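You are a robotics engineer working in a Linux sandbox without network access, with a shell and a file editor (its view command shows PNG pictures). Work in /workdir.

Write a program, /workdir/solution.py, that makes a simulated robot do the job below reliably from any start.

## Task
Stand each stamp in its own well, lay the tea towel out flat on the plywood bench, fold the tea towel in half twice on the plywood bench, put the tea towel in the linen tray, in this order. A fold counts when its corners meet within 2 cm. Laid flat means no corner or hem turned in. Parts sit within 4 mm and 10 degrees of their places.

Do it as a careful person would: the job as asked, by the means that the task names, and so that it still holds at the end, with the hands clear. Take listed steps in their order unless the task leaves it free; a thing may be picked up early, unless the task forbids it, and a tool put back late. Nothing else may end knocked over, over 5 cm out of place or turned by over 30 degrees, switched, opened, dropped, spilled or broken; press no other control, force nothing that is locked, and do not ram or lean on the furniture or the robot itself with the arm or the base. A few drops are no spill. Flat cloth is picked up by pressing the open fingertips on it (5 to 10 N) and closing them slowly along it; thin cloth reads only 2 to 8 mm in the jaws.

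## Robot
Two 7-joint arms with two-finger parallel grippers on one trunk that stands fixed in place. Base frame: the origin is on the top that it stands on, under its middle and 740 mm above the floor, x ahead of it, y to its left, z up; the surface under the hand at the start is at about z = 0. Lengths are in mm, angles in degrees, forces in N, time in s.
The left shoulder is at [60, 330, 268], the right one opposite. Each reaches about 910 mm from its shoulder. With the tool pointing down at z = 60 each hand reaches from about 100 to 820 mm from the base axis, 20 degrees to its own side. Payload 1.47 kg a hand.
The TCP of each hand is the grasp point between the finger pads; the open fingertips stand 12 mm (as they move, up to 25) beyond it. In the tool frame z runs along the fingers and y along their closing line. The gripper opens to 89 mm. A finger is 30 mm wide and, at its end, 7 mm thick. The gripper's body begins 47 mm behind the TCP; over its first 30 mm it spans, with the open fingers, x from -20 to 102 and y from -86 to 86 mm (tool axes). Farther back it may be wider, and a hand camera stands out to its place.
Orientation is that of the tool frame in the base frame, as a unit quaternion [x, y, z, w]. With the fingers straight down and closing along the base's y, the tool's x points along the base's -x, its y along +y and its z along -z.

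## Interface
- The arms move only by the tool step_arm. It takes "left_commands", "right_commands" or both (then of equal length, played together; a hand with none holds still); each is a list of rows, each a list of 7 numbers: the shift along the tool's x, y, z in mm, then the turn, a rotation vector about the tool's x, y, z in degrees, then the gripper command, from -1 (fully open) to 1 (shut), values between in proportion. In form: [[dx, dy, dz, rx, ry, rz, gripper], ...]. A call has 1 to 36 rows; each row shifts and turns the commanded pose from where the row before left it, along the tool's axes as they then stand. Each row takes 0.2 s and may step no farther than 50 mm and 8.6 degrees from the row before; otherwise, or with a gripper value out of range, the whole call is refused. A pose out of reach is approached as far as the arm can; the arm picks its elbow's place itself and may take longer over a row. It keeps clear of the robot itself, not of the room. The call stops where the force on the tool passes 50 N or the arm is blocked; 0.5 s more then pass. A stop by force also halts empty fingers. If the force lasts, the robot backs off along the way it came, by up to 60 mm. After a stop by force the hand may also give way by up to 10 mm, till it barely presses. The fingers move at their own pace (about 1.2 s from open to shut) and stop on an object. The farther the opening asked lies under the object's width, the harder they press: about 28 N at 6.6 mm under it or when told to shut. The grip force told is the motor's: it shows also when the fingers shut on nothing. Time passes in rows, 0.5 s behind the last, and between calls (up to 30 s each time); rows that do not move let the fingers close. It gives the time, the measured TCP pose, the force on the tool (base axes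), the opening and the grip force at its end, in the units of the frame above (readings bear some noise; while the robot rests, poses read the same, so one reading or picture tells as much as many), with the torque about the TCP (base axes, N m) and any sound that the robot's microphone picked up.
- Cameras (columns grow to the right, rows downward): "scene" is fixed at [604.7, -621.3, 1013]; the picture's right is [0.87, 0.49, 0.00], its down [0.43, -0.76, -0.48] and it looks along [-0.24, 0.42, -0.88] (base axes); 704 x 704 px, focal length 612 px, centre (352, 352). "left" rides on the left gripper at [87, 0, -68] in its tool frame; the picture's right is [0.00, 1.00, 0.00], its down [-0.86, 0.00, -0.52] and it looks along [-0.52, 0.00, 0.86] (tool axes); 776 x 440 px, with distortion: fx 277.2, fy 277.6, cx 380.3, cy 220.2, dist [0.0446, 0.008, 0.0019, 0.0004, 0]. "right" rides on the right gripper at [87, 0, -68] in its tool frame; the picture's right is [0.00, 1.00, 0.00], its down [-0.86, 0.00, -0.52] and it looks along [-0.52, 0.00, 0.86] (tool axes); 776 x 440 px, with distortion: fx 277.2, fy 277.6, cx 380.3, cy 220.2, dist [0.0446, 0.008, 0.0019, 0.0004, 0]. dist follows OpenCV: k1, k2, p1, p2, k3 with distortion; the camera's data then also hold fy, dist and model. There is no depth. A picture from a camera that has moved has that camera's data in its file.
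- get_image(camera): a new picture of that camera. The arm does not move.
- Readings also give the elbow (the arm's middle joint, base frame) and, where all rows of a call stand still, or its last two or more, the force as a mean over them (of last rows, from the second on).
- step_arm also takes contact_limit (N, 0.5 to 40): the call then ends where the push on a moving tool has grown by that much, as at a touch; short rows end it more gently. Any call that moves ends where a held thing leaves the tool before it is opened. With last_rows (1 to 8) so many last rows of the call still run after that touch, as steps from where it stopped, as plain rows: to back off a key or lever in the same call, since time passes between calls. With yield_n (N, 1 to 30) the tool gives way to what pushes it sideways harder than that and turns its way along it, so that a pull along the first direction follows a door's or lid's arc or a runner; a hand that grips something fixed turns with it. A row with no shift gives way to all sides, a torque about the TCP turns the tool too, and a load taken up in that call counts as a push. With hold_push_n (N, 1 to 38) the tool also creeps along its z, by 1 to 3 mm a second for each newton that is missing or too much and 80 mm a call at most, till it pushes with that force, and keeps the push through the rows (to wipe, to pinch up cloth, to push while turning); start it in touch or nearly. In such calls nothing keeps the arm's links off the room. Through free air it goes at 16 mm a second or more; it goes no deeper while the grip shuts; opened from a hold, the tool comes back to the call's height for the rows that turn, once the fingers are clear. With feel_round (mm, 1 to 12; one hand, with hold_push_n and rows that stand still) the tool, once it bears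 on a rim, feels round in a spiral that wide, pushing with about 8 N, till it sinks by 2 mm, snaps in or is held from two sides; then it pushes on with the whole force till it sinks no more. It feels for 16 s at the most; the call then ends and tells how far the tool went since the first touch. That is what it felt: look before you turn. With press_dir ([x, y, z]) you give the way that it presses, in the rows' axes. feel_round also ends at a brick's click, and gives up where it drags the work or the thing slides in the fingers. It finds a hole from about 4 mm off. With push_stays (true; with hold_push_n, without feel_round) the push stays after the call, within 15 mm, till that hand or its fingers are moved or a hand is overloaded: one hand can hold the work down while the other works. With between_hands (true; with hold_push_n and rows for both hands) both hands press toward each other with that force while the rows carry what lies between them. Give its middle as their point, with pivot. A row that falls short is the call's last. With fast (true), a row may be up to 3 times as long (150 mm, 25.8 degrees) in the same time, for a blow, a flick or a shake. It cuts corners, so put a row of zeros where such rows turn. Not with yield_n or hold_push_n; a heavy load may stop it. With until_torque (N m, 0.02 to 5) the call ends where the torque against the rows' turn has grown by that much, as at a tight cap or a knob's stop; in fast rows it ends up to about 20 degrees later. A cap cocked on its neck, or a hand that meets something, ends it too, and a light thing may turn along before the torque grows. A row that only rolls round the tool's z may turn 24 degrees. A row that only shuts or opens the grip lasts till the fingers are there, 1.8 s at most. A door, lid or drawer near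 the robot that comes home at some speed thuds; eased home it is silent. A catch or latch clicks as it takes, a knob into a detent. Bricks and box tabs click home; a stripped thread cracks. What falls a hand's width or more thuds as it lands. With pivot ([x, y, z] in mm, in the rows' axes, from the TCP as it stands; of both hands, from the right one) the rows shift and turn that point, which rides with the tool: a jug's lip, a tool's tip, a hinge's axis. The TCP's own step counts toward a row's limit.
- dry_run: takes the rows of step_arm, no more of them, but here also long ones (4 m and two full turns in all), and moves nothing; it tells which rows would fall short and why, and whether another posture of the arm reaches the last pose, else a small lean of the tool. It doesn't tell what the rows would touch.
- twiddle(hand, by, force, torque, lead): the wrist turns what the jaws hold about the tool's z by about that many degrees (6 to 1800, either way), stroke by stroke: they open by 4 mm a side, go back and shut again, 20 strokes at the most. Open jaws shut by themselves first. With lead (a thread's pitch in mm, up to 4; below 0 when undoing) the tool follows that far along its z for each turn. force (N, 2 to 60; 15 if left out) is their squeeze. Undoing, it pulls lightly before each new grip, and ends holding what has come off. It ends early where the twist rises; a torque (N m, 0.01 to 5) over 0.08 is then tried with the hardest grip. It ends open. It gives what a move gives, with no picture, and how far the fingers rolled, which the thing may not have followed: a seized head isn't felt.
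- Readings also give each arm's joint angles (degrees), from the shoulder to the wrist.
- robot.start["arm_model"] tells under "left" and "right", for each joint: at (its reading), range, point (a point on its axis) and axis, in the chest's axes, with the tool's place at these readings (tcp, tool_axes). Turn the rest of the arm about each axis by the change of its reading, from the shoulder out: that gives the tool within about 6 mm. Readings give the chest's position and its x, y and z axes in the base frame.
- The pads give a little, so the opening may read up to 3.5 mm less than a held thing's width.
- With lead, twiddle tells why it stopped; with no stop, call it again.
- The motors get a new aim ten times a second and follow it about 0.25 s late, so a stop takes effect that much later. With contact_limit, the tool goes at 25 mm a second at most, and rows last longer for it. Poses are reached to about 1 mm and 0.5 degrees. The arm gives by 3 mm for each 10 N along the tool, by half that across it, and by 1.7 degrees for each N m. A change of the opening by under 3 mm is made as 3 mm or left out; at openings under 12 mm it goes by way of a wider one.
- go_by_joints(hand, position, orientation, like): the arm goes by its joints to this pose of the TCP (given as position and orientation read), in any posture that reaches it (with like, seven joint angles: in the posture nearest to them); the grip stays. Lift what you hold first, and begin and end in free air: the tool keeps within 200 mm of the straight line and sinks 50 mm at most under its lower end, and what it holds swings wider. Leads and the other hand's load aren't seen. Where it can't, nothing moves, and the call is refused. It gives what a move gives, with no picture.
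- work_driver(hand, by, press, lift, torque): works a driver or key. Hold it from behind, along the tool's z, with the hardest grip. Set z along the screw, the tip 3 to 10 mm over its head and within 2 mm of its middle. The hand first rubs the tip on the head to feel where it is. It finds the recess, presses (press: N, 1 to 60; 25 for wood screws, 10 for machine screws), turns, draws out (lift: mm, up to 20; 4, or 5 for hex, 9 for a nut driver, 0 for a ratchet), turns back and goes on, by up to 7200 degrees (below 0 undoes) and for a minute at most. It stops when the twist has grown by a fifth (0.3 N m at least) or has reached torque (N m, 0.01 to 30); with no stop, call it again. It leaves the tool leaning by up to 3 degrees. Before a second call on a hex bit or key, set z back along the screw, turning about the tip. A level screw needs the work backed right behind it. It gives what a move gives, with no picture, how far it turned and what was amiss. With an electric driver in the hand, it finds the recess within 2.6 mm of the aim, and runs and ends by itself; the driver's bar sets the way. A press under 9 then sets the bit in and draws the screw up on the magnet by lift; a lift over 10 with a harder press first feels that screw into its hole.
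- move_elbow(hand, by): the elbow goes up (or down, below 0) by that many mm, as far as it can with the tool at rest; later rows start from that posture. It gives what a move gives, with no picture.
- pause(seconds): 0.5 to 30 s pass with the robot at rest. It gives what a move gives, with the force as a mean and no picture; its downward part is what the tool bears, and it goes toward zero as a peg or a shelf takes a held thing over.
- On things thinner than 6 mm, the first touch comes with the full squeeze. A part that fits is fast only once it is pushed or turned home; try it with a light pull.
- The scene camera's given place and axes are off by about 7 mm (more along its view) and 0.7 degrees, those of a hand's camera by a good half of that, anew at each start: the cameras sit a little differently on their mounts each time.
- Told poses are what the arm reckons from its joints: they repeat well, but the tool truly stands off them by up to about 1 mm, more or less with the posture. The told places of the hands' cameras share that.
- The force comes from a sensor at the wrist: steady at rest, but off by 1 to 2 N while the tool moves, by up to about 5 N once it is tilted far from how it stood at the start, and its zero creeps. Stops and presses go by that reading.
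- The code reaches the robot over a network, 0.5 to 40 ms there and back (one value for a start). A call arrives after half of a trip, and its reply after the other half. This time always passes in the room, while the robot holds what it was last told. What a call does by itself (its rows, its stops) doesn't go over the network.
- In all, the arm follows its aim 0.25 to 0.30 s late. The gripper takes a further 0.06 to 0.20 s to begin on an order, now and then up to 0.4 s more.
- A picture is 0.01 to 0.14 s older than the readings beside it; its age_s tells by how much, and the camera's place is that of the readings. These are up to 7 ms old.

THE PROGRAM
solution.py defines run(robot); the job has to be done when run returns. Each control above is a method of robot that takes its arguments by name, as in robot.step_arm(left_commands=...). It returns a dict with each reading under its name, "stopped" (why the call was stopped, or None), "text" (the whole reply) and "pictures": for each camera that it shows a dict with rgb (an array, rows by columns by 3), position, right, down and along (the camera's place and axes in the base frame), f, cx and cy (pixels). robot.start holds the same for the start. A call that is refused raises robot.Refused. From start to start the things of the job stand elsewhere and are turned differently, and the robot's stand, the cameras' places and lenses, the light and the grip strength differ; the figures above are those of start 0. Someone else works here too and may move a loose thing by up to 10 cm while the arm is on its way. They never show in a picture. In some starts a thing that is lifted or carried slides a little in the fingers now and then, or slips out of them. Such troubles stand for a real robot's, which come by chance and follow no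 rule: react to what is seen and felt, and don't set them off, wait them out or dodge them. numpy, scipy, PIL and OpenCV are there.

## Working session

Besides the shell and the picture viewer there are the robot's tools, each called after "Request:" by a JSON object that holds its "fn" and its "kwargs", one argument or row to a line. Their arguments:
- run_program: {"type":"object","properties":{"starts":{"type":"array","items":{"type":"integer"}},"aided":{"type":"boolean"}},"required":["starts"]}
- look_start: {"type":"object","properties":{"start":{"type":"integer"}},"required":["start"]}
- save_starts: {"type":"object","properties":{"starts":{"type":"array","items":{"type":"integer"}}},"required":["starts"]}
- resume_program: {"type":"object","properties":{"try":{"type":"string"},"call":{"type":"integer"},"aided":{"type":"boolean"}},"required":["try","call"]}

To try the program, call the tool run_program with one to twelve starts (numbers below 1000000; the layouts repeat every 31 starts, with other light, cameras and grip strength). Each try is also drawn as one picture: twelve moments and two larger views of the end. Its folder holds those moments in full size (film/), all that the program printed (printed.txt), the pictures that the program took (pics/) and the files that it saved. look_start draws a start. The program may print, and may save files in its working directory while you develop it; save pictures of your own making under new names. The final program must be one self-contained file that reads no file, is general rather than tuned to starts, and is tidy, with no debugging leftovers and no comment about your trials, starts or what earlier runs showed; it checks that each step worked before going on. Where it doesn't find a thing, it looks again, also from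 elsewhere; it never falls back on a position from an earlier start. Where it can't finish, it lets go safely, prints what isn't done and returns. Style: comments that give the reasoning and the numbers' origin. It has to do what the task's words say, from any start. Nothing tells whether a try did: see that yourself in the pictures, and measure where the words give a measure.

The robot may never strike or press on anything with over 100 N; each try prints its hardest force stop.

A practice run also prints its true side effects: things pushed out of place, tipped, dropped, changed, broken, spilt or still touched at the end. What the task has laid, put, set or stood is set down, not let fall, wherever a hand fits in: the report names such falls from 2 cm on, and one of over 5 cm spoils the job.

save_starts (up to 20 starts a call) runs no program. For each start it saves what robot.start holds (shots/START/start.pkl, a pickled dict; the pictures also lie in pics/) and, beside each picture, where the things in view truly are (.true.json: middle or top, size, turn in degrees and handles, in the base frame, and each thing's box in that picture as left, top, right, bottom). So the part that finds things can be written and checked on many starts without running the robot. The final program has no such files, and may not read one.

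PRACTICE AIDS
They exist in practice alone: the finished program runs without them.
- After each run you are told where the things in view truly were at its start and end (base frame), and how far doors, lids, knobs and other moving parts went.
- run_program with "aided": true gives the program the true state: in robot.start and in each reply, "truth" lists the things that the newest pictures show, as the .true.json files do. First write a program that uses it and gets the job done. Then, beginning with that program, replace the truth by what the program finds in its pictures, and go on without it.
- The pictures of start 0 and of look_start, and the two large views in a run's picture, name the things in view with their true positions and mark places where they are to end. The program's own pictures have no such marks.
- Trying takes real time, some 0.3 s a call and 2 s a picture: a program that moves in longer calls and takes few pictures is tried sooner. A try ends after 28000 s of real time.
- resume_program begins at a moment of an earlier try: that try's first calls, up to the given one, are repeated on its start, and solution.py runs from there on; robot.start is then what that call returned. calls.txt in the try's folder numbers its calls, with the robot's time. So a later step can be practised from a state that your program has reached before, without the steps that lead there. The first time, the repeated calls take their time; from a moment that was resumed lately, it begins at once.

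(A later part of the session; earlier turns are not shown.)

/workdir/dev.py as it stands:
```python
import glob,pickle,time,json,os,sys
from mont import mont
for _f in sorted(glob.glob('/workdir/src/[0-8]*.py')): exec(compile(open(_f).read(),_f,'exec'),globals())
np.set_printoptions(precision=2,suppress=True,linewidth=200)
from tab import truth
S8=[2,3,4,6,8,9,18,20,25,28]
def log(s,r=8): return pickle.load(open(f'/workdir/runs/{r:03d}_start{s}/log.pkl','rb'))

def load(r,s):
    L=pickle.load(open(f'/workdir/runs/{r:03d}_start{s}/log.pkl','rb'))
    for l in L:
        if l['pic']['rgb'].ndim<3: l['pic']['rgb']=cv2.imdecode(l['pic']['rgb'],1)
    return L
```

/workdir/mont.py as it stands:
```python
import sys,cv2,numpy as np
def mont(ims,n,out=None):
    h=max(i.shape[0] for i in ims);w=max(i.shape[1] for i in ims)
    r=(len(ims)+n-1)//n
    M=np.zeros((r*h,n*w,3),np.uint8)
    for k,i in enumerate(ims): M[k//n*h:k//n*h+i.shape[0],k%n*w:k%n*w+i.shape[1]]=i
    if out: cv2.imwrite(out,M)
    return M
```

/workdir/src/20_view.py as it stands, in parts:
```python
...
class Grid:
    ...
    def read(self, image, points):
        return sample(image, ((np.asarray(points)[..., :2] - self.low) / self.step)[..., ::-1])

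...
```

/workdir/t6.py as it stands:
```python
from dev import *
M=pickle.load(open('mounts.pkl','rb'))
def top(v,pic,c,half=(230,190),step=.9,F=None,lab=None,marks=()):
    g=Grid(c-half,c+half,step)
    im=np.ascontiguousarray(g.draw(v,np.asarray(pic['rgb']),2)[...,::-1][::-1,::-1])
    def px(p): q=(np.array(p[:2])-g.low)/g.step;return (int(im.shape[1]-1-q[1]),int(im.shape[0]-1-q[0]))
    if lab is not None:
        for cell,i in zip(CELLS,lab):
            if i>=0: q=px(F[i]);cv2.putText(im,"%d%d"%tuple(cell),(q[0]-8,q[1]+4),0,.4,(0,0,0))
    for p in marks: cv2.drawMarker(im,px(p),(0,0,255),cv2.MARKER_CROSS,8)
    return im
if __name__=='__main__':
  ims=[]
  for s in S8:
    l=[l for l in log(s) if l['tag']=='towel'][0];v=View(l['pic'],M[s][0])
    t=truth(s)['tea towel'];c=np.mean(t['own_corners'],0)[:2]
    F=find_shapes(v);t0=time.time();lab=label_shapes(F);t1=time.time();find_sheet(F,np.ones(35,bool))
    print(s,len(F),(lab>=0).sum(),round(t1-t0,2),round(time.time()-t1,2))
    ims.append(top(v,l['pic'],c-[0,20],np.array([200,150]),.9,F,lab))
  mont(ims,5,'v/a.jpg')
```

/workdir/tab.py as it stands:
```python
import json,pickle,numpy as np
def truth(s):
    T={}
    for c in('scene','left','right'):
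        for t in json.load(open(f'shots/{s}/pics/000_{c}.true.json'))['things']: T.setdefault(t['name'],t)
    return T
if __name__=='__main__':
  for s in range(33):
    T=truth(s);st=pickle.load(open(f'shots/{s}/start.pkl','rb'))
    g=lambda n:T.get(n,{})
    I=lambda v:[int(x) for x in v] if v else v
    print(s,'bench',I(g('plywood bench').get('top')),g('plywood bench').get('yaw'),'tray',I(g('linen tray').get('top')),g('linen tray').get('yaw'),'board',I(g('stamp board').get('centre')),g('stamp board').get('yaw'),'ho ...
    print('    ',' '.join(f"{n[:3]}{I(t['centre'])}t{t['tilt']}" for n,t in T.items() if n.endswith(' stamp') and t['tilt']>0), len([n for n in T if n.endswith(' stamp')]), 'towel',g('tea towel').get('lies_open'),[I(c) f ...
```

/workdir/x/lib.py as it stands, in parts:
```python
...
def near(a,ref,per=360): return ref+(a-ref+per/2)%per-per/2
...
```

```bash
cd /workdir && cat src/80_fold.py src/90_main.py; cat mk.py x2/ident.py | cut -c1-300; cat vw.py an9.py an10.py
```

```text
# ---------------------------------------------------------------- handling the towel

SIDE = {LEFT: 1, RIGHT: -1}
PARKED = {LEFT: pose([400, 220, 300], -240, WIDE), RIGHT: pose([380, -430, 380], -200, WIDE)}
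LAYER = 1.8          # thickness of the cloth
HEM_GAP = 7.0        # air between the outer finger and a hem, for errors of measuring
CORNER_INSET = 17.0  # half a finger's width, and a little more


class Cloth:
    """The hands on cloth: taking it up, leading it and letting it go."""

    def __init__(self, arms):
        self.arms, self.yaws, self.bar = arms, {}, 0.0

    @staticmethod
    def way_up(hand, start):
        """Poses that lead off the cloth, then up and away from the robot, where the elbows have room."""
        x, y, z = changed(start, back=-TIP)[:3]
        return [changed(start, up=30 * (z < 30))] + [
            tip_pose(hand, np.array([max(x, ahead), y, max(z, height)]), start[3], start[6])
            for ahead, height in ((200, 90), (360, 190))]

    def park(self, hands):
        """Out of the way; one after the other where one stands ahead of the other."""
        ways = {hand: self.way_up(hand, self.arms.pose(hand)) + [PARKED[hand]] for hand in hands
                if np.abs(self.arms.pose(hand) - PARKED[hand]).max() > 10}
        if len(ways) > 1 and self.tips()[0, 1] - self.tips()[1, 1] > 180:
            return self.arms.go(ways)
        for hand in sorted(ways, key=lambda one: -ways[one][0][0]):
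            self.arms.go({hand: ways[hand]})

    def press(self, grips):
        """Set the open fingertips on the cloth, and press with 7 N."""
        self.park([hand for hand in SHOULDER if hand not in grips or len(grips) > 1])
        for hand in sorted(grips, key=lambda one: grips[one][0]):
            self.arms.go({hand: self.way_up(hand, grips[hand])[::-1]})
        self.arms.move({hand: [changed(grip, up=2)] for hand, grip in grips.items()}, 6.0, contact_limit=5)
        self.arms.step({hand: [self.arms.pose(hand)] * 3 for hand in grips}, hold_push_n=7)
        self.yaws = {hand: grip[3] for hand, grip in grips.items()}
        self.bar = bearing(grips[LEFT] - grips[RIGHT]) if len(grips) > 1 else 0.0

    def check_hold(self, least):
        snap(self.arms, "pinched", list(self.yaws)[0])  #DBG
        say("w", *[self.arms.width(hand) for hand in self.yaws])  #DBG
        if min(self.arms.width(hand) for hand in self.yaws) < least:
            raise Trouble("the fingers didn't get hold of the tea towel")

    def take_ridges(self, points, yaws):
        """Gather 45 mm of cloth into a ridge; that works anywhere on the towel."""
        self.press({hand: tip_pose(hand, at_height(points[hand], 0.0), yaws[hand], 45, level=True) for hand in points})
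        self.arms.grip({hand: 0.0 for hand in points}, hold_push_n=7)
        self.check_hold(1.0)

    def take_edges(self, points, outward, yaws, layers):
        """Take the cloth by its very edge at these points, so that no flap is left to turn in. The inner
        finger stays where it pins the cloth, and the outer one, leaning down to the bench, sweeps the
        edge up against it."""
        bite, scoop = X["bite"][layers], X["scoop"][layers]
        opening = bite + HEM_GAP
        self.press({hand: tip_pose(hand, at_height(points[hand] + outward * (HEM_GAP - opening / 2), 0.0),
                                   yaws[hand], opening, scoop * outward, level=True) for hand in points})
        openings = [*np.linspace(opening, 0, int(opening / 4) + 1)[1:], 0, 0]
        self.arms.step({hand: [changed(self.arms.pose(hand), opening=left) - [*outward * (opening - left) / 2, 0, 0, 0, 0, 0]
                               for left in openings] for hand in points}, hold_push_n=7)
        self.check_hold(1.0)
        return bite

    def tips(self):
        return np.array([self.arms.tip(hand)[:2] for hand in (LEFT, RIGHT)])

    def lead(self, stations, step=20.0, **options):
        """Lead two held points through stations: both places, their height and, if wanted, the hands' leans.
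        The hands turn with the line between them. If one loses its hold, the other still lays its part down."""
        paths = {LEFT: [], RIGHT: []}
        for places, z, *leans in stations:
            turn = nearest(bearing(places[0] - places[1]) - self.bar, 0)
            self.bar += turn
            for i, hand in enumerate(paths):
                self.yaws[hand] += turn
                paths[hand].append(tip_pose(hand, at_height(places[i], z), self.yaws[hand], 0.0,
                                            leans[0][i] if leans else np.zeros(2)))
        if not options:
            for hand in paths:
                self.arms.raise_elbow(hand)
        ended = self.arms.move(paths, step, **options)
        if ended and not options:
            raise Trouble(ended)

    def let_go(self, outward):
        """Open a little, brush the edge that was held outward, and draw the fingers off."""
        hands = list(self.yaws)
        snap(self.arms, "laid", hands[0])  #DBG
        self.arms.grip({hand: 26.0 for hand in hands})
        paths = {}
        for hand in hands:
            aside = self.arms.pose(hand) + [*X["sweep"] * outward, 0, 0, 0, 0, 0]
            paths[hand] = [aside, changed(aside, back=40)]
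        self.arms.move(paths, 10.0)
        snap(self.arms, "open", hands[0])  #DBG
        self.yaws = {}

    def give_up_hold(self, place):
        """After a mishap: draw what is still held down onto the bench at a place, open, and rise."""
        hands = list(self.yaws)
        tips = np.array([self.arms.tip(hand) for hand in hands])
        if any(self.arms.width(hand) > 1 for hand in hands) and tips[:, 2].max() > 55:
            ends = at_height(tips[:, :2] - tips[:, :2].mean(0) + place, 25.0)
            self.arms.move({hand: [tip_pose(hand, tip + (end - tip) * share + [0, 0, up], self.arms.pose(hand)[3], 0.0)
                                   for share, up in ((0.5, 40), (1, 0))] for hand, tip, end in zip(hands, tips, ends)}, 20.0)
        if hands:
            self.arms.grip({hand: 40.0 for hand in hands})
            self.arms.move({hand: [changed(self.arms.pose(hand), back=40)] for hand in hands}, 15.0)
        self.yaws = {}


def share_out(pair, end):
    """Which hand takes which of two points, with which yaw, so that they can go on to lie side by side
    round `end`. The cameras face away from each other, unless there is room for one between the hands."""
    span, options = np.linalg.norm(pair[0] - pair[1]), []
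    for left, right in (pair, pair[::-1]):
        points, bar = {LEFT: left, RIGHT: right}, bearing(left - right)
        turn = nearest(90 - bar, 0)
        for inward in (None, LEFT, RIGHT) if span > 215 else (None,):
            cost, yaws = abs(turn) / 60 + max(abs(turn) - 125, 0) + 0.2 * bool(inward), {}
            for hand, point in points.items():
                first, last = easy_yaw(hand, point), easy_yaw(hand, end + [0, SIDE[hand] * span / 2])
                yaws[hand] = nearest(bar + 180 * ((hand == LEFT) != (hand == inward)), (first + last - turn) / 2)
                wrist = max(abs(yaws[hand] - first), abs(yaws[hand] + turn - last))
                lean = tip_pose(hand, at_height(point, 0.0), yaws[hand], 0, level=True)[4]
                cost += max(wrist - 155, 0) + wrist / 200 + abs(lean) / 8
            options.append((cost, points, yaws))
    return min(options, key=lambda option: option[0])[1:]


def pair_at(middle, deg, span):
    return middle + np.outer([0.5, -0.5], span * heading(deg))


class TowelJob:
    """Both hands spread the towel and fold it twice, and the right one puts it in the tray."""

    def __init__(self, arms, boxes):
        self.arms, self.cloth, self.boxes = arms, Cloth(arms), boxes
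        self.tray, self.front, self.tugs = None, None, 0
        self.board_side = min((middle + turned(rectangle(*size), yaw))[:, 1].min() for middle, yaw, size in boxes)

    # ---- looking

    def look_down(self, hand, point, yaw, height=480.0):
        """A picture from above a point; at 480 mm it takes in the whole towel."""
        aim = pose([0, 0, height - 90], yaw, WIDE, 16)
        aim[:2] = point - 20 * heading(yaw) - (tool_axes(aim) @ CAMERA)[:2]
        self.arms.go({hand: [aim]})
        return self.arms.look(hand)

    def look(self, point, tag, ahead=390.0, height=480.0):
        """The towel, sought round a point and then to either side of it."""
        self.cloth.park([LEFT, RIGHT])
        seen, y = None, point[1]
        for step in (-150, 300, -150, 0):
            view = self.look_down(LEFT, np.array([ahead, np.clip(y, -230, 130)]), -270, height)
            tw(tag, mount=self.arms.mount[LEFT], top=point)  #DBG
            try:
                seen = Sighting(view, self.boxes)
            except Trouble:
                y += step
                continue
            self.front = self.front or seen.front_edge(self.boxes[0][0][0] + BOARD_SIZE[0] / 2 + 10)
            if seen.trace(self.front, self.boxes + [self.tray]).whole or abs(seen.box[0][1] - y) < 15:
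                break
            y = seen.box[0][1]
        if seen is None:
            raise Trouble("the tea towel wasn't found")
        return seen

    def find_tray(self):
        self.cloth.park([LEFT, RIGHT])
        place = np.array([400.0, -400.0]) if self.tray is None else self.tray[0]
        for shift in ([0, 0], [0, -120], [60, 100]):
            box, score = spot_tray(self.look_down(RIGHT, place + shift, -90), place + shift, 160)
            t = TRUTH.get("linen tray"); note("tray", box, score, t and box[0] - (t.get("top") or t["centre"])[:2]); remember(tag="tray")  #DBG
            if score > 0.6:
                self.tray = box
                return
        raise Trouble("the linen tray wasn't found")

    def lane(self):
        """The middle of the place for the flat towel: between board and tray, and as far ahead as the
        bench and the arms allow. The hands need room at its right hem."""
        tray_side = (self.tray[0] + turned(rectangle(*TRAY_SIZE), self.tray[1]))[:, 1].max()
        y = min(max(-40, tray_side + TOWEL[1] / 2 + 40), self.board_side - TOWEL[1] / 2 - 10)
        return np.array([min(self.front - 26, 575) - TOWEL[0] / 2, y])

    # ---- spreading

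    def turn_over(self, length, span=None):
        """Lift the held end till the towel hangs free, and draw it back onto the bench over the front
        edge. A hem that would curl under catches on that edge and is stripped out flat."""
        lane, tips = self.lane(), self.cloth.tips()
        start, bar, held = tips.mean(0), self.cloth.bar, np.linalg.norm(tips[0] - tips[1])
        edge, turn, top = np.array([self.front, lane[1]]), nearest(90 - bar, 0), length + 10
        self.cloth.lead([(pair_at(start + (edge - [40, 0] - start) * way, bar + turn * turning, held), z) for way, turning, z in
                         ((0, 0, 40), (0.1, 0.3, top * 0.35), (0.3, 0.65, top * 0.7), (0.6, 0.9, top * 0.92), (1, 1, top))], 30.0)
        if span:  # pleats between the hands are drawn out till the hem is taut
            self.cloth.lead([(pair_at(edge - [40, 0], 90, span), top)], 5.0, contact_limit=3)
            held = np.linalg.norm(np.subtract(*self.cloth.tips())) - 6
        way = length + self.front - lane[0] - TOWEL[0] / 2
        self.cloth.lead([(pair_at(edge - [back, 0], 90, held), z) for back, z in
                         ((-30, top), (-30, top - 5), (-30, top - 75), (80, top - 130), (way - 130, 70), (way - 40, 16), (way, 6))])
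        self.cloth.let_go(heading(180))

    def clean_end(self, seen):
        """The two corners of the far end, and the way outward, if both lie flat; else None."""
        column = max((0, 6), key=lambda c: np.mean([*seen.places[seen.known & (abs(CELLS[:, 0] - c) < 2), 0], 0]))
        if max(seen.lack(column, row) for row in (0, 4)) > 12:
            return None
        points, ways = [], []
        for row in (0, 4):
            sheet, signs = seen.patch(column, row), np.sign(SPOTS[5 * column + row])
            u, v = (sheet.point(signs * axis) - sheet.middle for axis in np.eye(2))
            points.append(seen.corner(sheet.point(signs * TOWEL / 2), u, v) - CORNER_INSET * v)
            ways.append(u)
        outward = turned(unit(points[0] - points[1]), 90)
        outward *= np.sign(outward @ ways[0])
        on_bench = max(point[0] for point in points) < self.front - 8
        taut = np.linalg.norm(points[0] - points[1]) > TOWEL[1] - 2 * CORNER_INSET - 25
        return (points, outward) if on_bench and taut and outward[0] > 0.5 else None

    def open_column(self, seen):
        """The two ends of a column near a short hem that lies open to view; or None."""
        shown, options = seen.shares.reshape(7, 5) > 0.5, []
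        for column, inner in ((0, 1), (6, 5), (1, 2), (5, 4)):
            ends = seen.places[[5 * column, 5 * column + 4]]
            if (shown[[column, inner]][:, [0, 4]].all() and np.linalg.norm(ends[0] - ends[1]) > 175
                    and ends[:, 1].max() < self.board_side - 15):
                outward = unit(ends[0] - ends[1])
                options.append((shown[[column, inner]].sum() + ends[:, 0].mean() / 100,
                                [ends[0] + 15 * outward, ends[1] - 15 * outward], 5 * column))
        return max(options, key=lambda option: option[0], default=[None] * 3)[1:]

    def tug(self, seen):
        """Draw a corner toward where it belongs, seen from the smoothest part; that opens the pleats."""
        sheet = find_sheet(seen.shapes, np.ones(len(CELLS), bool))
        middle, options = seen.places[seen.known].mean(0), []
        for corner in rectangle(*TOWEL):
            cell = np.where(seen.shares > 0.4, np.linalg.norm(SPOTS - corner, axis=1), np.inf).argmin()
            place = seen.places[cell]
            pull = sheet.point(SPOTS[cell]) - place if sheet else 120 * unit(place - middle)
            hidden = (seen.shares[CELLS[:, 1] == CELLS[cell, 1]] < 0.5).sum()
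            options.append((min(np.linalg.norm(pull), 140) + 20 * hidden - np.linalg.norm(SPOTS[cell] - corner), place, pull))
        _, place, pull = sorted(options, key=lambda option: -option[0])[self.tugs // 2 % 4]
        self.tugs += 1
        way = unit(pull)
        end = np.clip(place + way * np.clip(np.linalg.norm(pull), 70, 140), [150, -300], [self.front - 40, self.board_side - 25])
        hand = LEFT if place[1] > -200 else RIGHT
        yaw = nearest(bearing(way) + 90, easy_yaw(hand, place), 180)
        self.cloth.take_ridges({hand: place}, {hand: yaw})
        self.arms.go({hand: [tip_pose(hand, at_height(place + (end - place) * share, z), yaw, 0)
                             for share, z in ((0, 30), (0.3, 80), (0.8, 70), (1, 14))]}, 20.0)
        self.cloth.let_go(np.zeros(2))

    def spread(self):
        """Work on the towel till it lies flat. Returns the sighting that shows it so."""
        point = np.array([400.0, -80.0])
        for _ in range(9):
            seen = self.look(point, "S")
            lane, t = self.lane(), TRUTH.get("tea towel")
            say("flat?", round(seen.flatness(), 1), t and t["lies_open"])  #DBG
            if seen.flatness() < 12 and np.linalg.norm(seen.box[0] - lane) < 40:
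                X["flips"] -= 1  #DBG
                if X["flips"] < 0:  #DBG
                    return seen
            end, (pair, cell) = self.clean_end(seen), self.open_column(seen)
            if end:
                points, yaws = share_out(end[0], lane - [TOWEL[0] / 2, 0])
                self.turn_over(TOWEL[0] - self.cloth.take_edges(points, end[1], yaws, 1))
            elif pair:
                self.cloth.take_ridges(*share_out(pair, lane - [150, 0]))
                self.turn_over(TOWEL[0] / 2 + abs(SPOTS[cell, 0]) - 15, 280)
            else:
                self.tug(seen)
                point = seen.box[0]
                continue
            point = lane
        raise Trouble("the tea towel couldn't be laid flat")

    # ---- folding

    def fold_over(self, targets, layers, leans=np.zeros((2, 2)), aim_anew=None):
        """Carry the held edge over to two places. On a path like a roof, the part in the air hangs
        straight down, and so nothing pulls at the part that lies."""
        starts = self.cloth.tips()
        top = np.linalg.norm(targets - starts, axis=1).mean() / 2
        self.cloth.lead([(starts + (targets - starts) * share, 6 + top * z, leans * share)
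                         for share, z in ((0.02, 0.1), (0.2, 0.45), (0.4, 0.85), (0.5, 0.92))], 15.0)
        targets = aim_anew(targets) if aim_anew else targets
        low = 2 * layers * LAYER + 3
        self.cloth.lead([(starts + (targets - starts) * share, low + top * z, leans * min(1, share + 0.2))
                         for share, z in ((0.6, 0.85), (0.8, 0.45), (0.96, 0.1), (1, 0))], 15.0)
        self.cloth.let_go(unit((targets - starts).mean(0)))

    def fold_once(self, seen):
        """The far hem goes onto the near one. Before that it is drawn ahead till the near hem is 265 mm
        from the robot, which gives the hands room for the second fold."""
        far, near = (np.array([seen.box_corner(ahead, left) for left in (1, -1)]) for ahead in (1, -1))
        inward = np.outer([-1, 1], unit(far[0] - far[1])) * CORNER_INSET
        outward = turned(unit(far[0] - far[1]), -90)
        bar = bearing(far[0] - far[1])
        bite = self.cloth.take_edges(dict(zip(SIDE, far + inward)), outward,
                                     {LEFT: nearest(bar + 180, -90), RIGHT: nearest(bar, -270)}, 1)
        along = unit((far - near).mean(0))
        drag = along * max(265 - near[:, 0].mean(), 0)
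        self.cloth.lead([(self.cloth.tips() + drag * share, 8) for share in (0, 1)], 12.0)

        def held_places(corners):
            return pair_at(corners.mean(0) + along * bite, bearing(corners[0] - corners[1]),
                           np.linalg.norm(np.subtract(*self.cloth.tips())))

        def aim_anew(targets):
            view = self.arms.look(LEFT)
            tw("apex", mount=self.arms.mount[LEFT], top=near.mean(0) + drag)  #DBG
            half = Sighting(view, self.boxes).trace(targets[:, 0].mean() + 130, self.boxes + [self.tray])
            corners = np.array([half.corner(corner, -along, side * turned(along, 90))
                                for corner, side in zip(near + drag, (1, -1))])
            note("apex", corners, corners - near - drag)  #DBG
            return held_places(corners) if np.abs(corners - near - drag).max() < 25 else targets

        self.fold_over(held_places(near + drag), 1, aim_anew=aim_anew)

    def fold_again(self, seen):
        """The right side goes onto the left one. The right hand is the nearer; as it comes under the
        left forearm, it leans out of its way."""
        right, left = (np.array([seen.box_corner(ahead, side) for ahead in (1, -1)]) for side in (-1, 1))
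        bar = bearing(right[0] - right[1])
        inward = np.outer([-1, 1], heading(bar)) * CORNER_INSET
        bite = self.cloth.take_edges(dict(zip(SIDE, right + inward)), heading(bar - 90),
                                     {LEFT: nearest(bar + 180, -180), RIGHT: nearest(bar, 0)}, 2)
        across = unit((left - right).mean(0))
        targets = pair_at(left.mean(0) - across * bite, bearing(left[0] - left[1]),
                          np.linalg.norm(np.subtract(*self.cloth.tips())))
        self.fold_over(targets, 2, np.array([[8.0, 0.0], [-6.0, -18.0]]))

    def put_in_tray(self, seen):
        """Take the packet by the middle of a folded edge, and lay it into the tray."""
        middle, yaw, size = seen.box
        way = -90 if X["carry"] == "spine" else 0
        outward, depth = heading(yaw + way), size[1 if way else 0]
        edge = middle + outward * (seen.reach(middle + outward * (depth / 2 - 20), outward, 20) + depth / 2 - 20)
        hold = nearest(yaw + way - 90, -150)
        bite = self.cloth.take_edges({RIGHT: edge}, outward, {RIGHT: hold}, 4)
        start, ahead, top = self.arms.tip(RIGHT)[:2], heading(self.tray[1] + way), depth - bite + TRAY_RIM + 20
        end, turn = self.tray[0] + ahead * (depth / 2 - bite), self.tray[1] - yaw
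        hang = end - ahead * (depth - bite + 35)

        def lead(stations):
            self.arms.go({RIGHT: [tip_pose(RIGHT, at_height(place, z), hold + turn * share, 0) for place, z, share in stations]}, 15.0)

        lead([(start, 30, 0), (start - outward * depth * 0.3, top * 0.6, 0), (start - outward * depth * 0.5, top, 0), (hang, top, 1)])
        snap(self.arms, "hang", "scene")  #DBG
        lead([(hang, top - 25, 1), (hang + ahead * 30, top - 45, 1), (end - ahead * 12, 30, 1), (end, TRAY_FLOOR + 4 * LAYER + 4, 1)])
        self.cloth.let_go(np.zeros(2))

    def run(self):
        self.find_tray()
        stage = 0
        for _ in range(6):
            try:
                if stage == 0:
                    seen = self.spread()
                    self.fold_once(seen)
                    stage = 1
                if stage == 1:
                    seen = self.look(self.lane(), "F1")
                    say("F1", np.int32(seen.box[2]), gaps())  #DBG
                    self.fold_again(seen)
                    stage = 2
                seen = self.look(self.lane(), "F2")
                say("F2", np.int32(seen.box[2]), gaps())  #DBG
                self.put_in_tray(seen)
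                self.cloth.park([LEFT, RIGHT])  #DBG
                self.look_down(RIGHT, self.tray[0], -90); tw("T", top=self.tray[0]); say("T", gaps())  #DBG
                return
            except Trouble as trouble:
                say("TROUBLE", str(trouble)[:90]); snap(self.arms, "trouble", "scene")  #DBG
                self.cloth.give_up_hold(self.lane() - [120, 0])


def job(robot):
    arms = Arms(robot)
    arms.go({hand: [PARKED[hand]] for hand in PARKED})
    stamps = StampJob(arms)
    X.update(VAR.get(ident(robot), {}))
    if X.get("stamps"):
        stamps.run()
    else:
        stamps.find_holder()
    towel = TowelJob(arms, [stamps.board, stamps.holder.box])
    if not X.get("stamps"): towel.board_side = min(towel.board_side, min((t.get('centre') or t['top'])[1] for n, t in TRUTH.items() if n.endswith(' stamp')) - 45)
    towel.run()


def run(robot):
    robot = Spy(robot)  #DBG
    try: return job(robot)  #DBG
    finally: robot.save()  #DBG
    job(robot)
import subprocess,py_compile
def mk(exp,V):
    open('/workdir/solution.py','w').write(subprocess.getoutput(f'cat /workdir/src/*.py /workdir/x2/ident.py {exp}')+'\nVAR=%r\n'%V);py_compile.compile('/workdir/solution.py',doraise=True)

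IDENT={3: [401, 231, 1017, -207, 912], 39: [389, 252, 1029, -99, 926], 23: [349, 179, 933, 74, 915], 33: [356, 296, 916, -531, 750], 8: [383, 260, 1053, 54, 892], 5: [465, 357, 1419, -312, 1543], 17: [417, 201, 398, -921, 790], 35: [384, 259, 1372, 170, 1568], 26: [471, 399, 1056, -300, 829], 27: [4
def ident(robot): return min(IDENT,key=lambda s:np.abs(np.array(IDENT[s])-(list(robot.start["left_position"])[:2]+list(robot.start["pictures"]["scene"]["position"]))).sum())
# vw.py run start [tags...] : montage of the logged pictures
from dev import *
from t6 import top
def tile(l,W=388):
    v=View(l['pic'],l.get('mount',np.zeros(6)))
    if 'top' in l:
        t=l['truth'].get('tea towel');im=top(v,l['pic'],np.array(l['top']),np.array([250,200]),400/W*1.0,marks=t['own_corners'] if t else ())
    else:
        im=np.ascontiguousarray(l['pic']['rgb'][...,::-1])
        if l['cam']!='scene': im=np.ascontiguousarray(im[:,168:608])
        im=cv2.resize(im,(W,W),interpolation=cv2.INTER_AREA)
    cv2.putText(im,f"{l.get('tag')} {l['cam'][0]}",(3,14),0,.5,(255,0,0));return im
if __name__=='__main__':
    r=int(sys.argv[1]);tags=sys.argv[4:];n=int(sys.argv[3]);ims=[]
    for s in sys.argv[2].split(','):
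        for l in load(r,int(s)):
            if l.get('tag') and (not tags or l['tag'] in tags or l['tag']+l['cam'][0] in tags):
                im=tile(l,min(388,1600//n));cv2.putText(im,s,(3,30),0,.5,(255,0,0));ims.append(im)
    mont(ims,n,'v/a.jpg')
import re,sys,numpy as np
r=int(sys.argv[1]);V=eval(re.search(r'VAR=(.*)',open(f'runs/{r:03d}_start0/solution.py').read()).group(1))
for s,v in V.items():
    N=open(f'runs/{r:03d}_start{s}/notes.txt').read()
    if 'EXP grip F2' not in N: print(s,'no F2');continue
    G=dict(re.findall(r'EXP grip (\w+) (\[.*?\])',N));print(s,v.get('sq'),v['f2'],v['t'],G.get('F2'),G.get('T'))
    M=N[N.index('EXP grip F1'):];T1={t:np.array(eval(c)) for t,c in re.findall(r'TRUTH (\w+) \([\d.]+, [\d.]+, (\[\[.*?\]\])',M[:M.index('EXP F1')])}
    c=T1['pinched'];far=np.argsort(c[:,0])[2:];near=np.argsort(c[:,0])[:2];far=far[np.argsort(-c[far,1])];near=near[np.argsort(-c[near,1])]
    order=[near[1],far[1],far[0],near[0]] # bottom to top once the right half has gone under
    M=N[N.index('EXP F1'):];T={t:np.array(eval(c)) for t,c in re.findall(r'TRUTH (\w+) \([\d.]+, [\d.]+, (\[\[.*?\]\])',M)}
    f=T1['F1'];print('   F1 top-bot R',(f[order[0]]-f[order[1]]).tolist(),'L',(f[order[3]]-f[order[2]]).tolist())
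    for t in ('raised','hang','trail','F2','T'):
        if t in T:
            c=T[t][order].astype(float);c[:,:2]-=c[:,:2].mean(0)
            if v['f2'][1]=='edge' and t in('hang','trail','F2'): c[:,:2]=c[:,:2]@np.array([[0,-1],[1,0]])*[1,-1]*1
            print('  ',t.ljust(6),*[str(np.int32(p).tolist()).replace(' ','').ljust(15) for p in c],int(max(np.linalg.norm(a-b) for a in c for b in c)))
import re,sys,numpy as np
r=int(sys.argv[1]);V=eval(re.search(r'VAR=(.*)',open(f'runs/{r:03d}_start0/solution.py').read()).group(1))
for s,v in V.items():
    N=open(f'runs/{r:03d}_start{s}/notes.txt').read()
    if 'EXP grip F2' not in N: print(s,'no F2');continue
    G=dict(re.findall(r'EXP grip (\w+) (\[.*?\])',N))
    M=N[N.index('EXP grip F1'):];T1={t:np.array(eval(c)) for t,c in re.findall(r'TRUTH (\w+) \([\d.]+, [\d.]+, (\[\[.*?\]\])',M[:M.index('EXP F1')])}
    c=T1['pinched'];far=np.argsort(c[:,0])[2:];near=np.argsort(c[:,0])[:2];far=far[np.argsort(-c[far,1])];near=near[np.argsort(-c[near,1])]
    order=[near[1],far[1],far[0],near[0]]
    M=N[N.index('EXP F1'):];M=M[:M.index('EXP F2')];T={t:np.array(eval(c)) for t,c in re.findall(r'TRUTH (\w+) \([\d.]+, ([\d.]+, \[\[.*?\]\])',M) for c in [c[c.index('[['):]]}
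    tz=re.search(r'TRUTH pinched \([\d.]+, ([\d.]+)',M).group(1)
    print(s,v['f2'][:3],G['F2'],'top',tz,'moved',*[str(p.tolist()).replace(' ','').ljust(13) for p in (T['pinched']-T1['F1'])[order]],'z',T['raised'][order,2])
```

```bash
cd /workdir && python an9.py 21; python an10.py 21; python - <<'E'
from dev import *
L=load(21,30);print([l['truth'].get('tea towel') for l in L if l.get('tag') in('F2','T')])
E
```

```text
0 None (68, 'move', 14, 0, (30, 0, 0)) (60, 44) [4.9, 5.2] [12.1]
   F1 top-bot R [-9, 0, 4] L [12, 1, -1]
   raised [10,-11,36]     [20,-4,34]      [-34,12,7]      [4,4,34]        62
   hang   [10,-5,1]       [19,0,5]        [-35,16,1]      [5,-10,7]       57
   trail  [12,-12,1]      [22,-5,2]       [-39,18,1]      [4,-1,1]        66
   F2     [11,-9,1]       [20,-3,4]       [-38,14,1]      [5,-1,3]        61
   T      [8,0,5]         [19,2,10]       [-36,7,6]       [8,-8,9]        56
1 (30, 10) (68, 'edge', 35, 0, (30, 0, 0)) (68, 44) [9.6, 5.6] [9.9]
   F1 top-bot R [1, -8, 1] L [13, -5, 1]
   raised [21,-2,23]      [-35,-8,1]      [-18,0,1]       [32,10,34]      77
   hang   [-38,-60,2]     [34,51,14]      [56,81,1]       [-53,-71,6]     188
   trail  [64,-4,-41]     [-58,20,-86]    [-82,-6,-112]   [77,-10,-27]    181
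   F2     [66,-25,1]      [-59,31,13]     [-80,36,-23]    [73,-43,1]      175
   T      [-30,-60,9]     [23,56,34]      [40,81,1]       [-33,-78,10]    176
5 (60, 14) (68, 'move', 6, 0, (30, 25, 0)) (60, 44) [4.1, 4.8] [11.3]
   F1 top-bot R [-8, -5, 2] L [-5, -5, 0]
   raised [1,-26,32]      [3,0,30]        [-6,19,1]       [2,6,35]        55
   hang   [5,-7,1]        [5,-6,3]        [0,25,1]        [-10,-12,8]     38
   trail  [0,-17,1]       [3,-3,1]        [-1,12,1]       [-1,7,9]        30
   F2     [0,-19,1]       [1,-7,2]        [1,30,1]        [-3,-3,7]       50
   T      [5,-3,5]        [2,-5,7]        [1,22,6]        [-10,-14,12]    38
18 (60, 25) (68, 'edge', 35, 25, (30, 25, 0)) (68, 44) [3.9, 6.0] [14.5]
   F1 top-bot R [-2, 4, 3] L [-7, 3, -2]
   raised [0,-17,42]      [14,-7,36]      [-15,19,10]     [1,6,37]        51
   hang   [-21,-7,7]      [-8,-17,1]      [22,21,1]       [7,3,1]         51
   trail  [8,2,-12]       [12,-2,-28]     [-20,0,-54]     [0,0,-24]       51
   F2     [7,-11,8]       [15,-4,1]       [-20,25,1]      [-2,-8,1]       46
   T      [1,-23,12]      [-11,-13,5]     [10,27,5]       [0,10,5]        52
22 None (68, 'edge', 35, 0, (30, 0, 0)) (60, 44) [6.4, 4.1] [3.2]
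   F1 top-bot R [-25, 4, 22] L [-13, -11, 20]
   raised [-31,-44,38]    [-1,0,13]       [20,-1,15]      [11,45,48]      100
   hang   [-8,20,27]      [6,13,4]        [17,-8,1]       [-14,-25,7]     49
   trail  [-25,19,1]      [-4,2,-37]      [14,-5,-38]     [15,-16,0]      60
   F2     [-21,2,25]      [-7,14,2]       [14,12,1]       [13,-30,5]      52
   T      [1,-16,34]      [-2,5,11]       [-25,12,5]      [27,-1,5]       54
26 (30, 10) (68, 'move', 6, 0, (30, 25, 0)) (68, 44) [5.3, 3.7] [9.9]
   F1 top-bot R [-20, 3, 6] L [-1, -4, 1]
   raised [-9,-16,33]     [1,0,33]        [9,8,32]        [-2,7,36]       31
   hang   [-4,5,1]        [-1,10,3]       [11,-3,6]       [-6,-12,7]      22
   trail  [-7,-8,1]       [0,0,1]         [10,3,3]        [-3,3,3]        21
   F2     [-6,-7,1]       [0,1,3]         [10,5,6]        [-3,1,5]        21
   T      [-6,9,8]        [-2,9,10]       [14,-5,12]      [-4,-13,10]     26
30 (60, 14) (68, 'edge', 35, 25, (30, 25, 0)) (60, 56) [4.3, 3.6] [4.0]
   F1 top-bot R [-4, -3, 16] L [5, -1, 1]
   raised [-5,-20,34]     [-5,-2,31]      [6,-2,31]       [4,24,41]       45
   hang   [0,3,17]        [-1,6,4]        [4,-4,1]        [-3,-5,1]       18
   trail  [-4,11,-10]     [-5,0,-23]      [5,-1,-25]      [4,-8,-16]      22
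   F2     [-3,3,17]       [-5,3,3]        [4,4,1]         [4,-10,1]       21
   T      [0,-4,22]       [5,0,9]         [-5,4,6]        [-1,1,5]        19
31 (60, 25) (68, 'move', 14, 0, (30, 0, 0)) (68, 56) [4.4, 6.3] [12.0]
   F1 top-bot R [-6, 1, 3] L [7, 0, 2]
   raised [3,-9,41]       [15,-4,35]      [-18,11,22]     [0,2,36]        38
   hang   [5,-11,5]       [13,2,3]        [-20,12,12]     [0,-3,6]        36
   trail  [12,-26,1]      [13,4,1]        [-20,7,12]      [-6,15,10]      48
   F2     [8,-16,1]       [11,4,1]        [-20,10,11]     [1,2,3]         40
   T      [6,-8,5]        [12,6,6]        [-22,7,16]      [4,-5,8]        36
32 None (68, 'move', 6, 0, (30, 25, 0)) (60, 56) [6.0, 8.1] [9.2]
   F1 top-bot R [3, -7, 2] L [-10, -2, 1]
   raised [10,-12,34]     [2,1,33]        [-7,3,4]        [-4,8,38]       38
   hang   [18,-10,4]      [-1,0,2]        [-13,20,1]      [-2,-9,11]      44
   trail  [21,-28,1]      [0,-3,1]        [-17,30,1]      [-4,1,3]        69
   F2     [23,-20,1]      [2,-4,1]        [-19,26,1]      [-6,-2,6]       62
   T      [16,-5,5]       [-3,0,6]        [-14,17,6]      [1,-11,12]      38
36 None (68, 'edge', 35, 25, (30, 25, 0)) (68, 56) [3.9, 3.9] [6.4]
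   F1 top-bot R [18, 0, 5] L [-9, 3, -3]
   raised [12,-22,39]     [-21,3,4]       [8,9,35]        [0,9,36]        55
   hang   [-9,-13,12]     [21,24,1]       [-9,-10,1]      [-1,0,1]        50
   trail  [17,4,-18]      [-23,4,-54]     [9,-5,-24]      [-3,-3,-23]     53
   F2     [16,-6,2]       [-22,24,1]      [8,-7,1]        [-2,-11,1]      49
   T      [-16,-16,5]     [23,20,5]       [-10,-8,5]      [4,3,6]         54
49 None (68, 'move', 14, 0, (30, 0, 0)) (60, 56) [12.8, 4.0] [9.5]
   F1 top-bot R [-9, 0, 6] L [18, -1, 0]
   raised [1,-18,35]      [10,-14,33]     [-19,10,3]      [7,21,26]       49
   hang   [2,-9,17]       [12,-2,18]      [-31,21,1]      [17,-10,27]     62
   trail  [2,-20,1]       [12,-8,2]       [-31,19,1]      [16,8,1]        52
   F2     [3,-16,1]       [12,-7,3]       [-31,19,1]      [15,4,3]        51
   T      [0,-9,5]        [8,-1,9]        [-29,23,5]      [20,-12,5]      61
57 None (68, 'edge', 35, 0, (30, 0, 0)) (68, 56) [4.8, 4.4] [9.5]
   F1 top-bot R [2, -6, 2] L [-7, -4, 0]
   raised [5,-10,35]      [-3,0,33]       [3,5,38]        [-5,5,43]       21
   hang   [-4,-17,2]      [6,6,3]         [4,2,2]         [-7,7,1]        26
   trail  [15,1,-19]      [-4,3,-21]      [-2,0,-21]      [-7,-5,-14]     24
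   F2     [18,0,1]        [-5,6,2]        [-3,3,1]        [-10,-9,1]      29
   T      [-17,-9,5]      [5,6,7]         [3,4,6]         [9,-2,5]        27
0 (68, 'move', 14) [4.9, 5.2] top 32.0 moved [3,30,0]      [5,29,0]      [-13,-22,0]   [-6,-30,0]    z [36 34  7 34]
1 (68, 'edge', 35) [9.6, 5.6] top 33.0 moved [-1,25,0]     [-3,22,0]     [0,-28,-2]    [-3,-29,-4]   z [23  1  1 34]
5 (68, 'move', 6) [4.1, 4.8] top 33.0 moved [-2,27,0]     [-1,26,0]     [12,-31,0]    [6,-31,-1]    z [32 30  1 35]
18 (68, 'edge', 35) [3.9, 6.0] top 33.0 moved [6,29,1]      [12,29,0]     [2,-33,0]     [0,-32,-1]    z [42 36 10 37]
22 (68, 'edge', 35) [6.4, 4.1] top 33.0 moved [0,27,-2]     [3,24,0]      [9,-31,-1]    [0,-37,5]     z [38 13 15 48]
26 (68, 'move', 6) [5.3, 3.7] top 31.0 moved [3,28,0]      [2,29,0]      [15,-34,0]    [10,-34,0]    z [33 33 32 36]
30 (68, 'edge', 35) [4.3, 3.6] top 37.0 moved [6,25,-4]     [0,23,0]      [14,-32,0]    [7,-34,1]     z [34 31 31 41]
31 (68, 'move', 14) [4.4, 6.3] top 33.0 moved [6,31,-1]     [10,29,0]     [-3,-31,-3]   [0,-33,-7]    z [41 35 22 36]
32 (68, 'move', 6) [6.0, 8.1] top 32.0 moved [4,26,-1]     [-2,21,0]     [-3,-21,1]    [2,-36,2]     z [34 33  4 38]
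36 (68, 'edge', 35) [3.9, 3.9] top 35.0 moved [7,30,-4]     [4,24,0]      [2,-32,-1]    [-1,-33,-1]   z [39  4 35 36]
49 (68, 'move', 14) [12.8, 4.0] top 29.0 moved [-5,23,-2]    [-3,22,0]     [7,-24,0]     [9,-30,0]     z [35 33  3 26]
57 (68, 'edge', 35) [4.8, 4.4] top 35.0 moved [12,27,-2]    [0,22,0]      [7,-37,-2]    [2,-35,-2]    z [35 33 38 43]
[{'name': 'tea towel', 'centre': [545.0, -58.0, 7.0], 'corners': [[624.0, 46.0, 1.0], [474.0, 56.0, 15.0], [471.0, -149.0, 17.0], [616.0, -160.0, 14.0]], 'top_z': 33.0, 'own_corners': [[624.0, 46.0, 1.0], [610.0, 46.0, 1.0], [623.0, 39.0, 17.0], [623.0, 37.0, 3.0]], 'lies_open': 0.26}, {'name': 'tea towel', 'centre': [448.0, -438.0, 13.0], 'corners': [[555.0, -469.0, 28.0], [534.0, -340.0, 10.0], [323.0, -399.0, 6.0], [373.0, -535.0, 19.0]], 'top_z': 49.0, 'own_corners': [[323.0, -399.0, 6.0], [327.0, -402.0, 5.0], [329.0, -408.0, 22.0], [334.0, -404.0, 9.0]], 'lies_open': 0.24}]
```

```bash
cd /workdir && ls runs | sed 's/_.*//' | uniq -c | tr '\n' ' '; for r in 016 017 018 019 020; do d=$(ls -d runs/${r}_* | head -1); echo; echo == $r; grep -o '^VAR=.*' $d/solution.py | cut -c1-420; grep -h "EXP grip F2" runs/${r}_*/notes.txt | tr '\n' ' ' | sed 's/EXP grip F2//g'; done; sed -n 1,200p x2/e5.py | grep -n "def " 
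```

```text
      1 003       1 004       1 005       2 006       1 007      10 008       4 009       1 010       8 011       5 012       7 013       4 014      12 015      12 016       1 017       1 018      12 019      12 021 
== 016
VAR={0: {'seq': ['i17'], 'f1': ('far', 17, 38, (30, 30, -2), 0), 'f2': (17, 46, (30, 30, -3)), 't': ('spine', 50)}, 1: {'seq': ['c45'], 'f1': ('near', 45, 38, (30, 20, -2), 20), 'f2': (45, 46, (30, 30, -3)), 't': ('spine', 50)}, 5: {'seq': ['al', 'c45'], 'f1': ('far', 45, 38, (30, 30, -2), 0), 'f2': (32, 40, (30, 30, -3)), 't': ('short', 50)}, 18: {'seq': ['c32'], 'f1': ('near', 17, 38, (30, 20, -2), 20), 'f2': (17, 
_17 [5.6, 2.9] _45 [6.3, 5.6] _32 [2.0, 3.6] _45 [2.7, 4.8] _17 [4.4, 4.8] _45 [4.1, 2.4] _17 [2.0, 2.6] _32 [5.3, 1.9] 
== 017
VAR={0: {'order': 'ABCDEF'}, 1: {'order': 'BADCFE'}, 18: {'order': 'CDEFAB'}, 22: {'order': 'DEFABC'}}

== 018
VAR={0: {'order': 'ABCDEF'}, 1: {'order': 'BADCFE'}, 18: {'order': 'CDEFAB'}, 22: {'order': 'DEFABC'}}

== 019
VAR={0: {'f1': (17, 38, 22, (30, 45, 5)), 'apex': 0.96, 'round': 1, 'f2': (60, 7, (60, 30), (30, 0, 0)), 't': (48, 48)}, 1: {'f1': (25, 46, 36, (30, 55, 6)), 'apex': 0.96, 'round': 1, 'f2': (52, 7, (60, 30), (30, 25, 0)), 't': (48, 48)}, 5: {'f1': (25, 38, 22, (30, 40, 0)), 'apex': 0.96, 'round': 0, 'f2': (68, 7, (60, 30), (30, 0, 0)), 't': (56, 48)}, 18: {'f1': (17, 46, 36, (30, 55, 2)), 'apex': 0.96, 'round': 1, 'f
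 [10.1, 11.2]  [11.9, 11.6]  [4.0, 4.0]  [11.1, 3.3]  [10.8, 4.3]  [11.3, 5.3]  [8.8, 3.6]  [3.9, 5.5]  [10.9, 5.3]  [4.1, 4.1]  [4.4, 11.2] 
== 020
1:def e_take(self,points,outward,yaws,w,thick,tail=-4):
6:def e_ridges(self,points,yaws,w=45,f=7):
11:def both(A,tag,hands):
13:def e_let_go(self,outward):
22:def check_hold(self,least):
26:def setup(name,**k):
29:def fold_far(self,seen,w,bite):
37:    def aim():
40:    def go(T,way):
47:def fold_mid(self,seen,w,f,land):
61:def drag_in(self,seen,w,high):
75:def e_run(self):ls: cannot access 'runs/020_*': No such file or directory
grep: /solution.py: No such file or directory
grep: runs/020_*/notes.txt: No such file or directory
```

```bash
cd /workdir && cat > an11.py <<'E'
import re,sys,numpy as np
r=int(sys.argv[1]);import glob
for d in sorted(glob.glob(f'runs/{r:03d}_*'),key=lambda d:int(d.split('start')[1])):
    N=open(d+'/notes.txt').read()
    if 'EXP grip F1' not in N: continue
    S=re.findall(r'TRUTH (\w+) \([\d.]+, [\d.]+, (\[\[.*?\]\])',N[:N.index('EXP grip F1')]);c0=np.array(eval(S[-1][1]))
    M=N[N.index('EXP grip F1'):];M=M[:M.index('EXP F1')];T={t:np.array(eval(c)) for t,c in re.findall(r'TRUTH (\w+) \([\d.]+, [\d.]+, (\[\[.*?\]\])',M)}
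    c=T['pinched'];far=np.argsort(c[:,0])[2:];near=np.argsort(c[:,0])[:2];far=far[np.argsort(-c[far,1])];near=near[np.argsort(-c[near,1])]
    tips=np.array(eval(re.search(r'EXP laid \[.*?\] (\[\[.*\]\])',M).group(1)))
    f=lambda a:str(np.int32(a).tolist()).replace(' ','').ljust(27)
    print(d[9:].ljust(8),'z0',c0[near,2],'pin',f(c[near]-c0[near]),'laid-tip',f(T['laid'][near]-tips),'laid',f(T['laid'][near]-T['laid'][far]),'end',f(T['F1'][near]-T['F1'][far]),'farmoved',f((T['F1'][far]-c0[far])[:,:2]))
E
python an11.py 21; python vw.py 21 0,22,30,36 6 pinchedr laidl laidr openl openr F1
```

```text
start0   z0 [16 15] pin [[4,-3,0],[5,0,3]]          laid-tip [[1,22,13],[-1,-18,6]]      laid [[-10,2,21],[-23,-1,15]]    end [[12,1,-1],[-9,0,4]]        farmoved [[-17,-1],[-12,-2]]        
start1   z0 [15 15] pin [[8,-15,15],[7,2,1]]        laid-tip [[0,4,24],[2,-23,12]]       laid [[-14,-12,33],[-16,-9,21]]  end [[13,-5,1],[1,-8,1]]        farmoved [[-6,7],[-9,4]]            
start5   z0 [13 16] pin [[3,0,3],[1,1,0]]           laid-tip [[-2,14,11],[2,-25,9]]      laid [[-17,-7,8],[-19,-5,15]]    end [[-5,-5,0],[-8,-5,2]]       farmoved [[5,0],[-3,-1]]            
start18  z0 [16 16] pin [[4,-1,0],[7,0,1]]          laid-tip [[4,24,12],[-2,-18,7]]      laid [[-19,5,13],[-18,7,16]]     end [[-7,3,-2],[-2,4,3]]        farmoved [[-4,2],[2,0]]             
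start22  z0 [16 15] pin [[7,-10,8],[13,3,-1]]       laid-tip [[0,7,22],[-1,-22,7]]       laid [[-28,-11,25],[-17,-2,16]]  end [[-13,-11,20],[-25,4,22]]   farmoved [[18,-7],[-20,-5]]         
start26  z0 [16  1] pin [[-4,-3,0],[12,7,0]]        laid-tip [[0,16,14],[-7,-16,0]]      laid [[-16,-6,16],[-26,3,6]]     end [[-1,-4,1],[-20,3,6]]       farmoved [[3,-1],[-6,0]]            
start30  z0 [15  1] pin [[6,-3,2],[10,6,8]]         laid-tip [[0,16,15],[0,-20,-5]]      laid [[-16,-3,24],[-21,-2,4]]    end [[5,-1,1],[-4,-3,16]]       farmoved [[-4,3],[-2,1]]            
start31  z0 [17 15] pin [[5,-4,6],[7,-1,4]]         laid-tip [[2,22,18],[-1,-18,8]]      laid [[-15,4,17],[-21,1,17]]     end [[7,0,2],[-6,1,3]]          farmoved [[-13,8],[-1,6]]           
start32  z0 [16 16] pin [[-3,-2,1],[1,-2,1]]        laid-tip [[-2,15,12],[1,-26,10]]     laid [[-22,-3,15],[-12,-8,16]]   end [[-10,-2,1],[3,-7,2]]       farmoved [[-4,4],[-7,4]]            
start36  z0 [17 15] pin [[4,-2,2],[6,1,1]]          laid-tip [[1,18,14],[0,-21,6]]       laid [[-22,2,14],[-21,-3,15]]    end [[-9,3,-3],[18,0,5]]        farmoved [[3,-3],[-8,-2]]           
start49  z0 [16 15] pin [[4,-1,0],[4,2,3]]          laid-tip [[1,21,10],[0,-18,7]]       laid [[-22,6,19],[-22,1,16]]     end [[18,-1,0],[-9,0,6]]        farmoved [[-6,-4],[-6,-2]]          
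start57  z0 [16 17] pin [[-3,-1,-1],[-2,0,0]]       laid-tip [[0,13,13],[0,-25,2]]       laid [[-20,-3,13],[-17,-9,8]]    end [[-7,-4,0],[2,-6,2]]        farmoved [[-2,-1],[-9,1]]           
```

View /workdir/v/a.jpg

```text
read_image /workdir/v/a.jpg failed: ret.returncode=1, ret.stderr=b'convert: the picture is 1596x4329 pixels; each side may be at most 4096\n'
```

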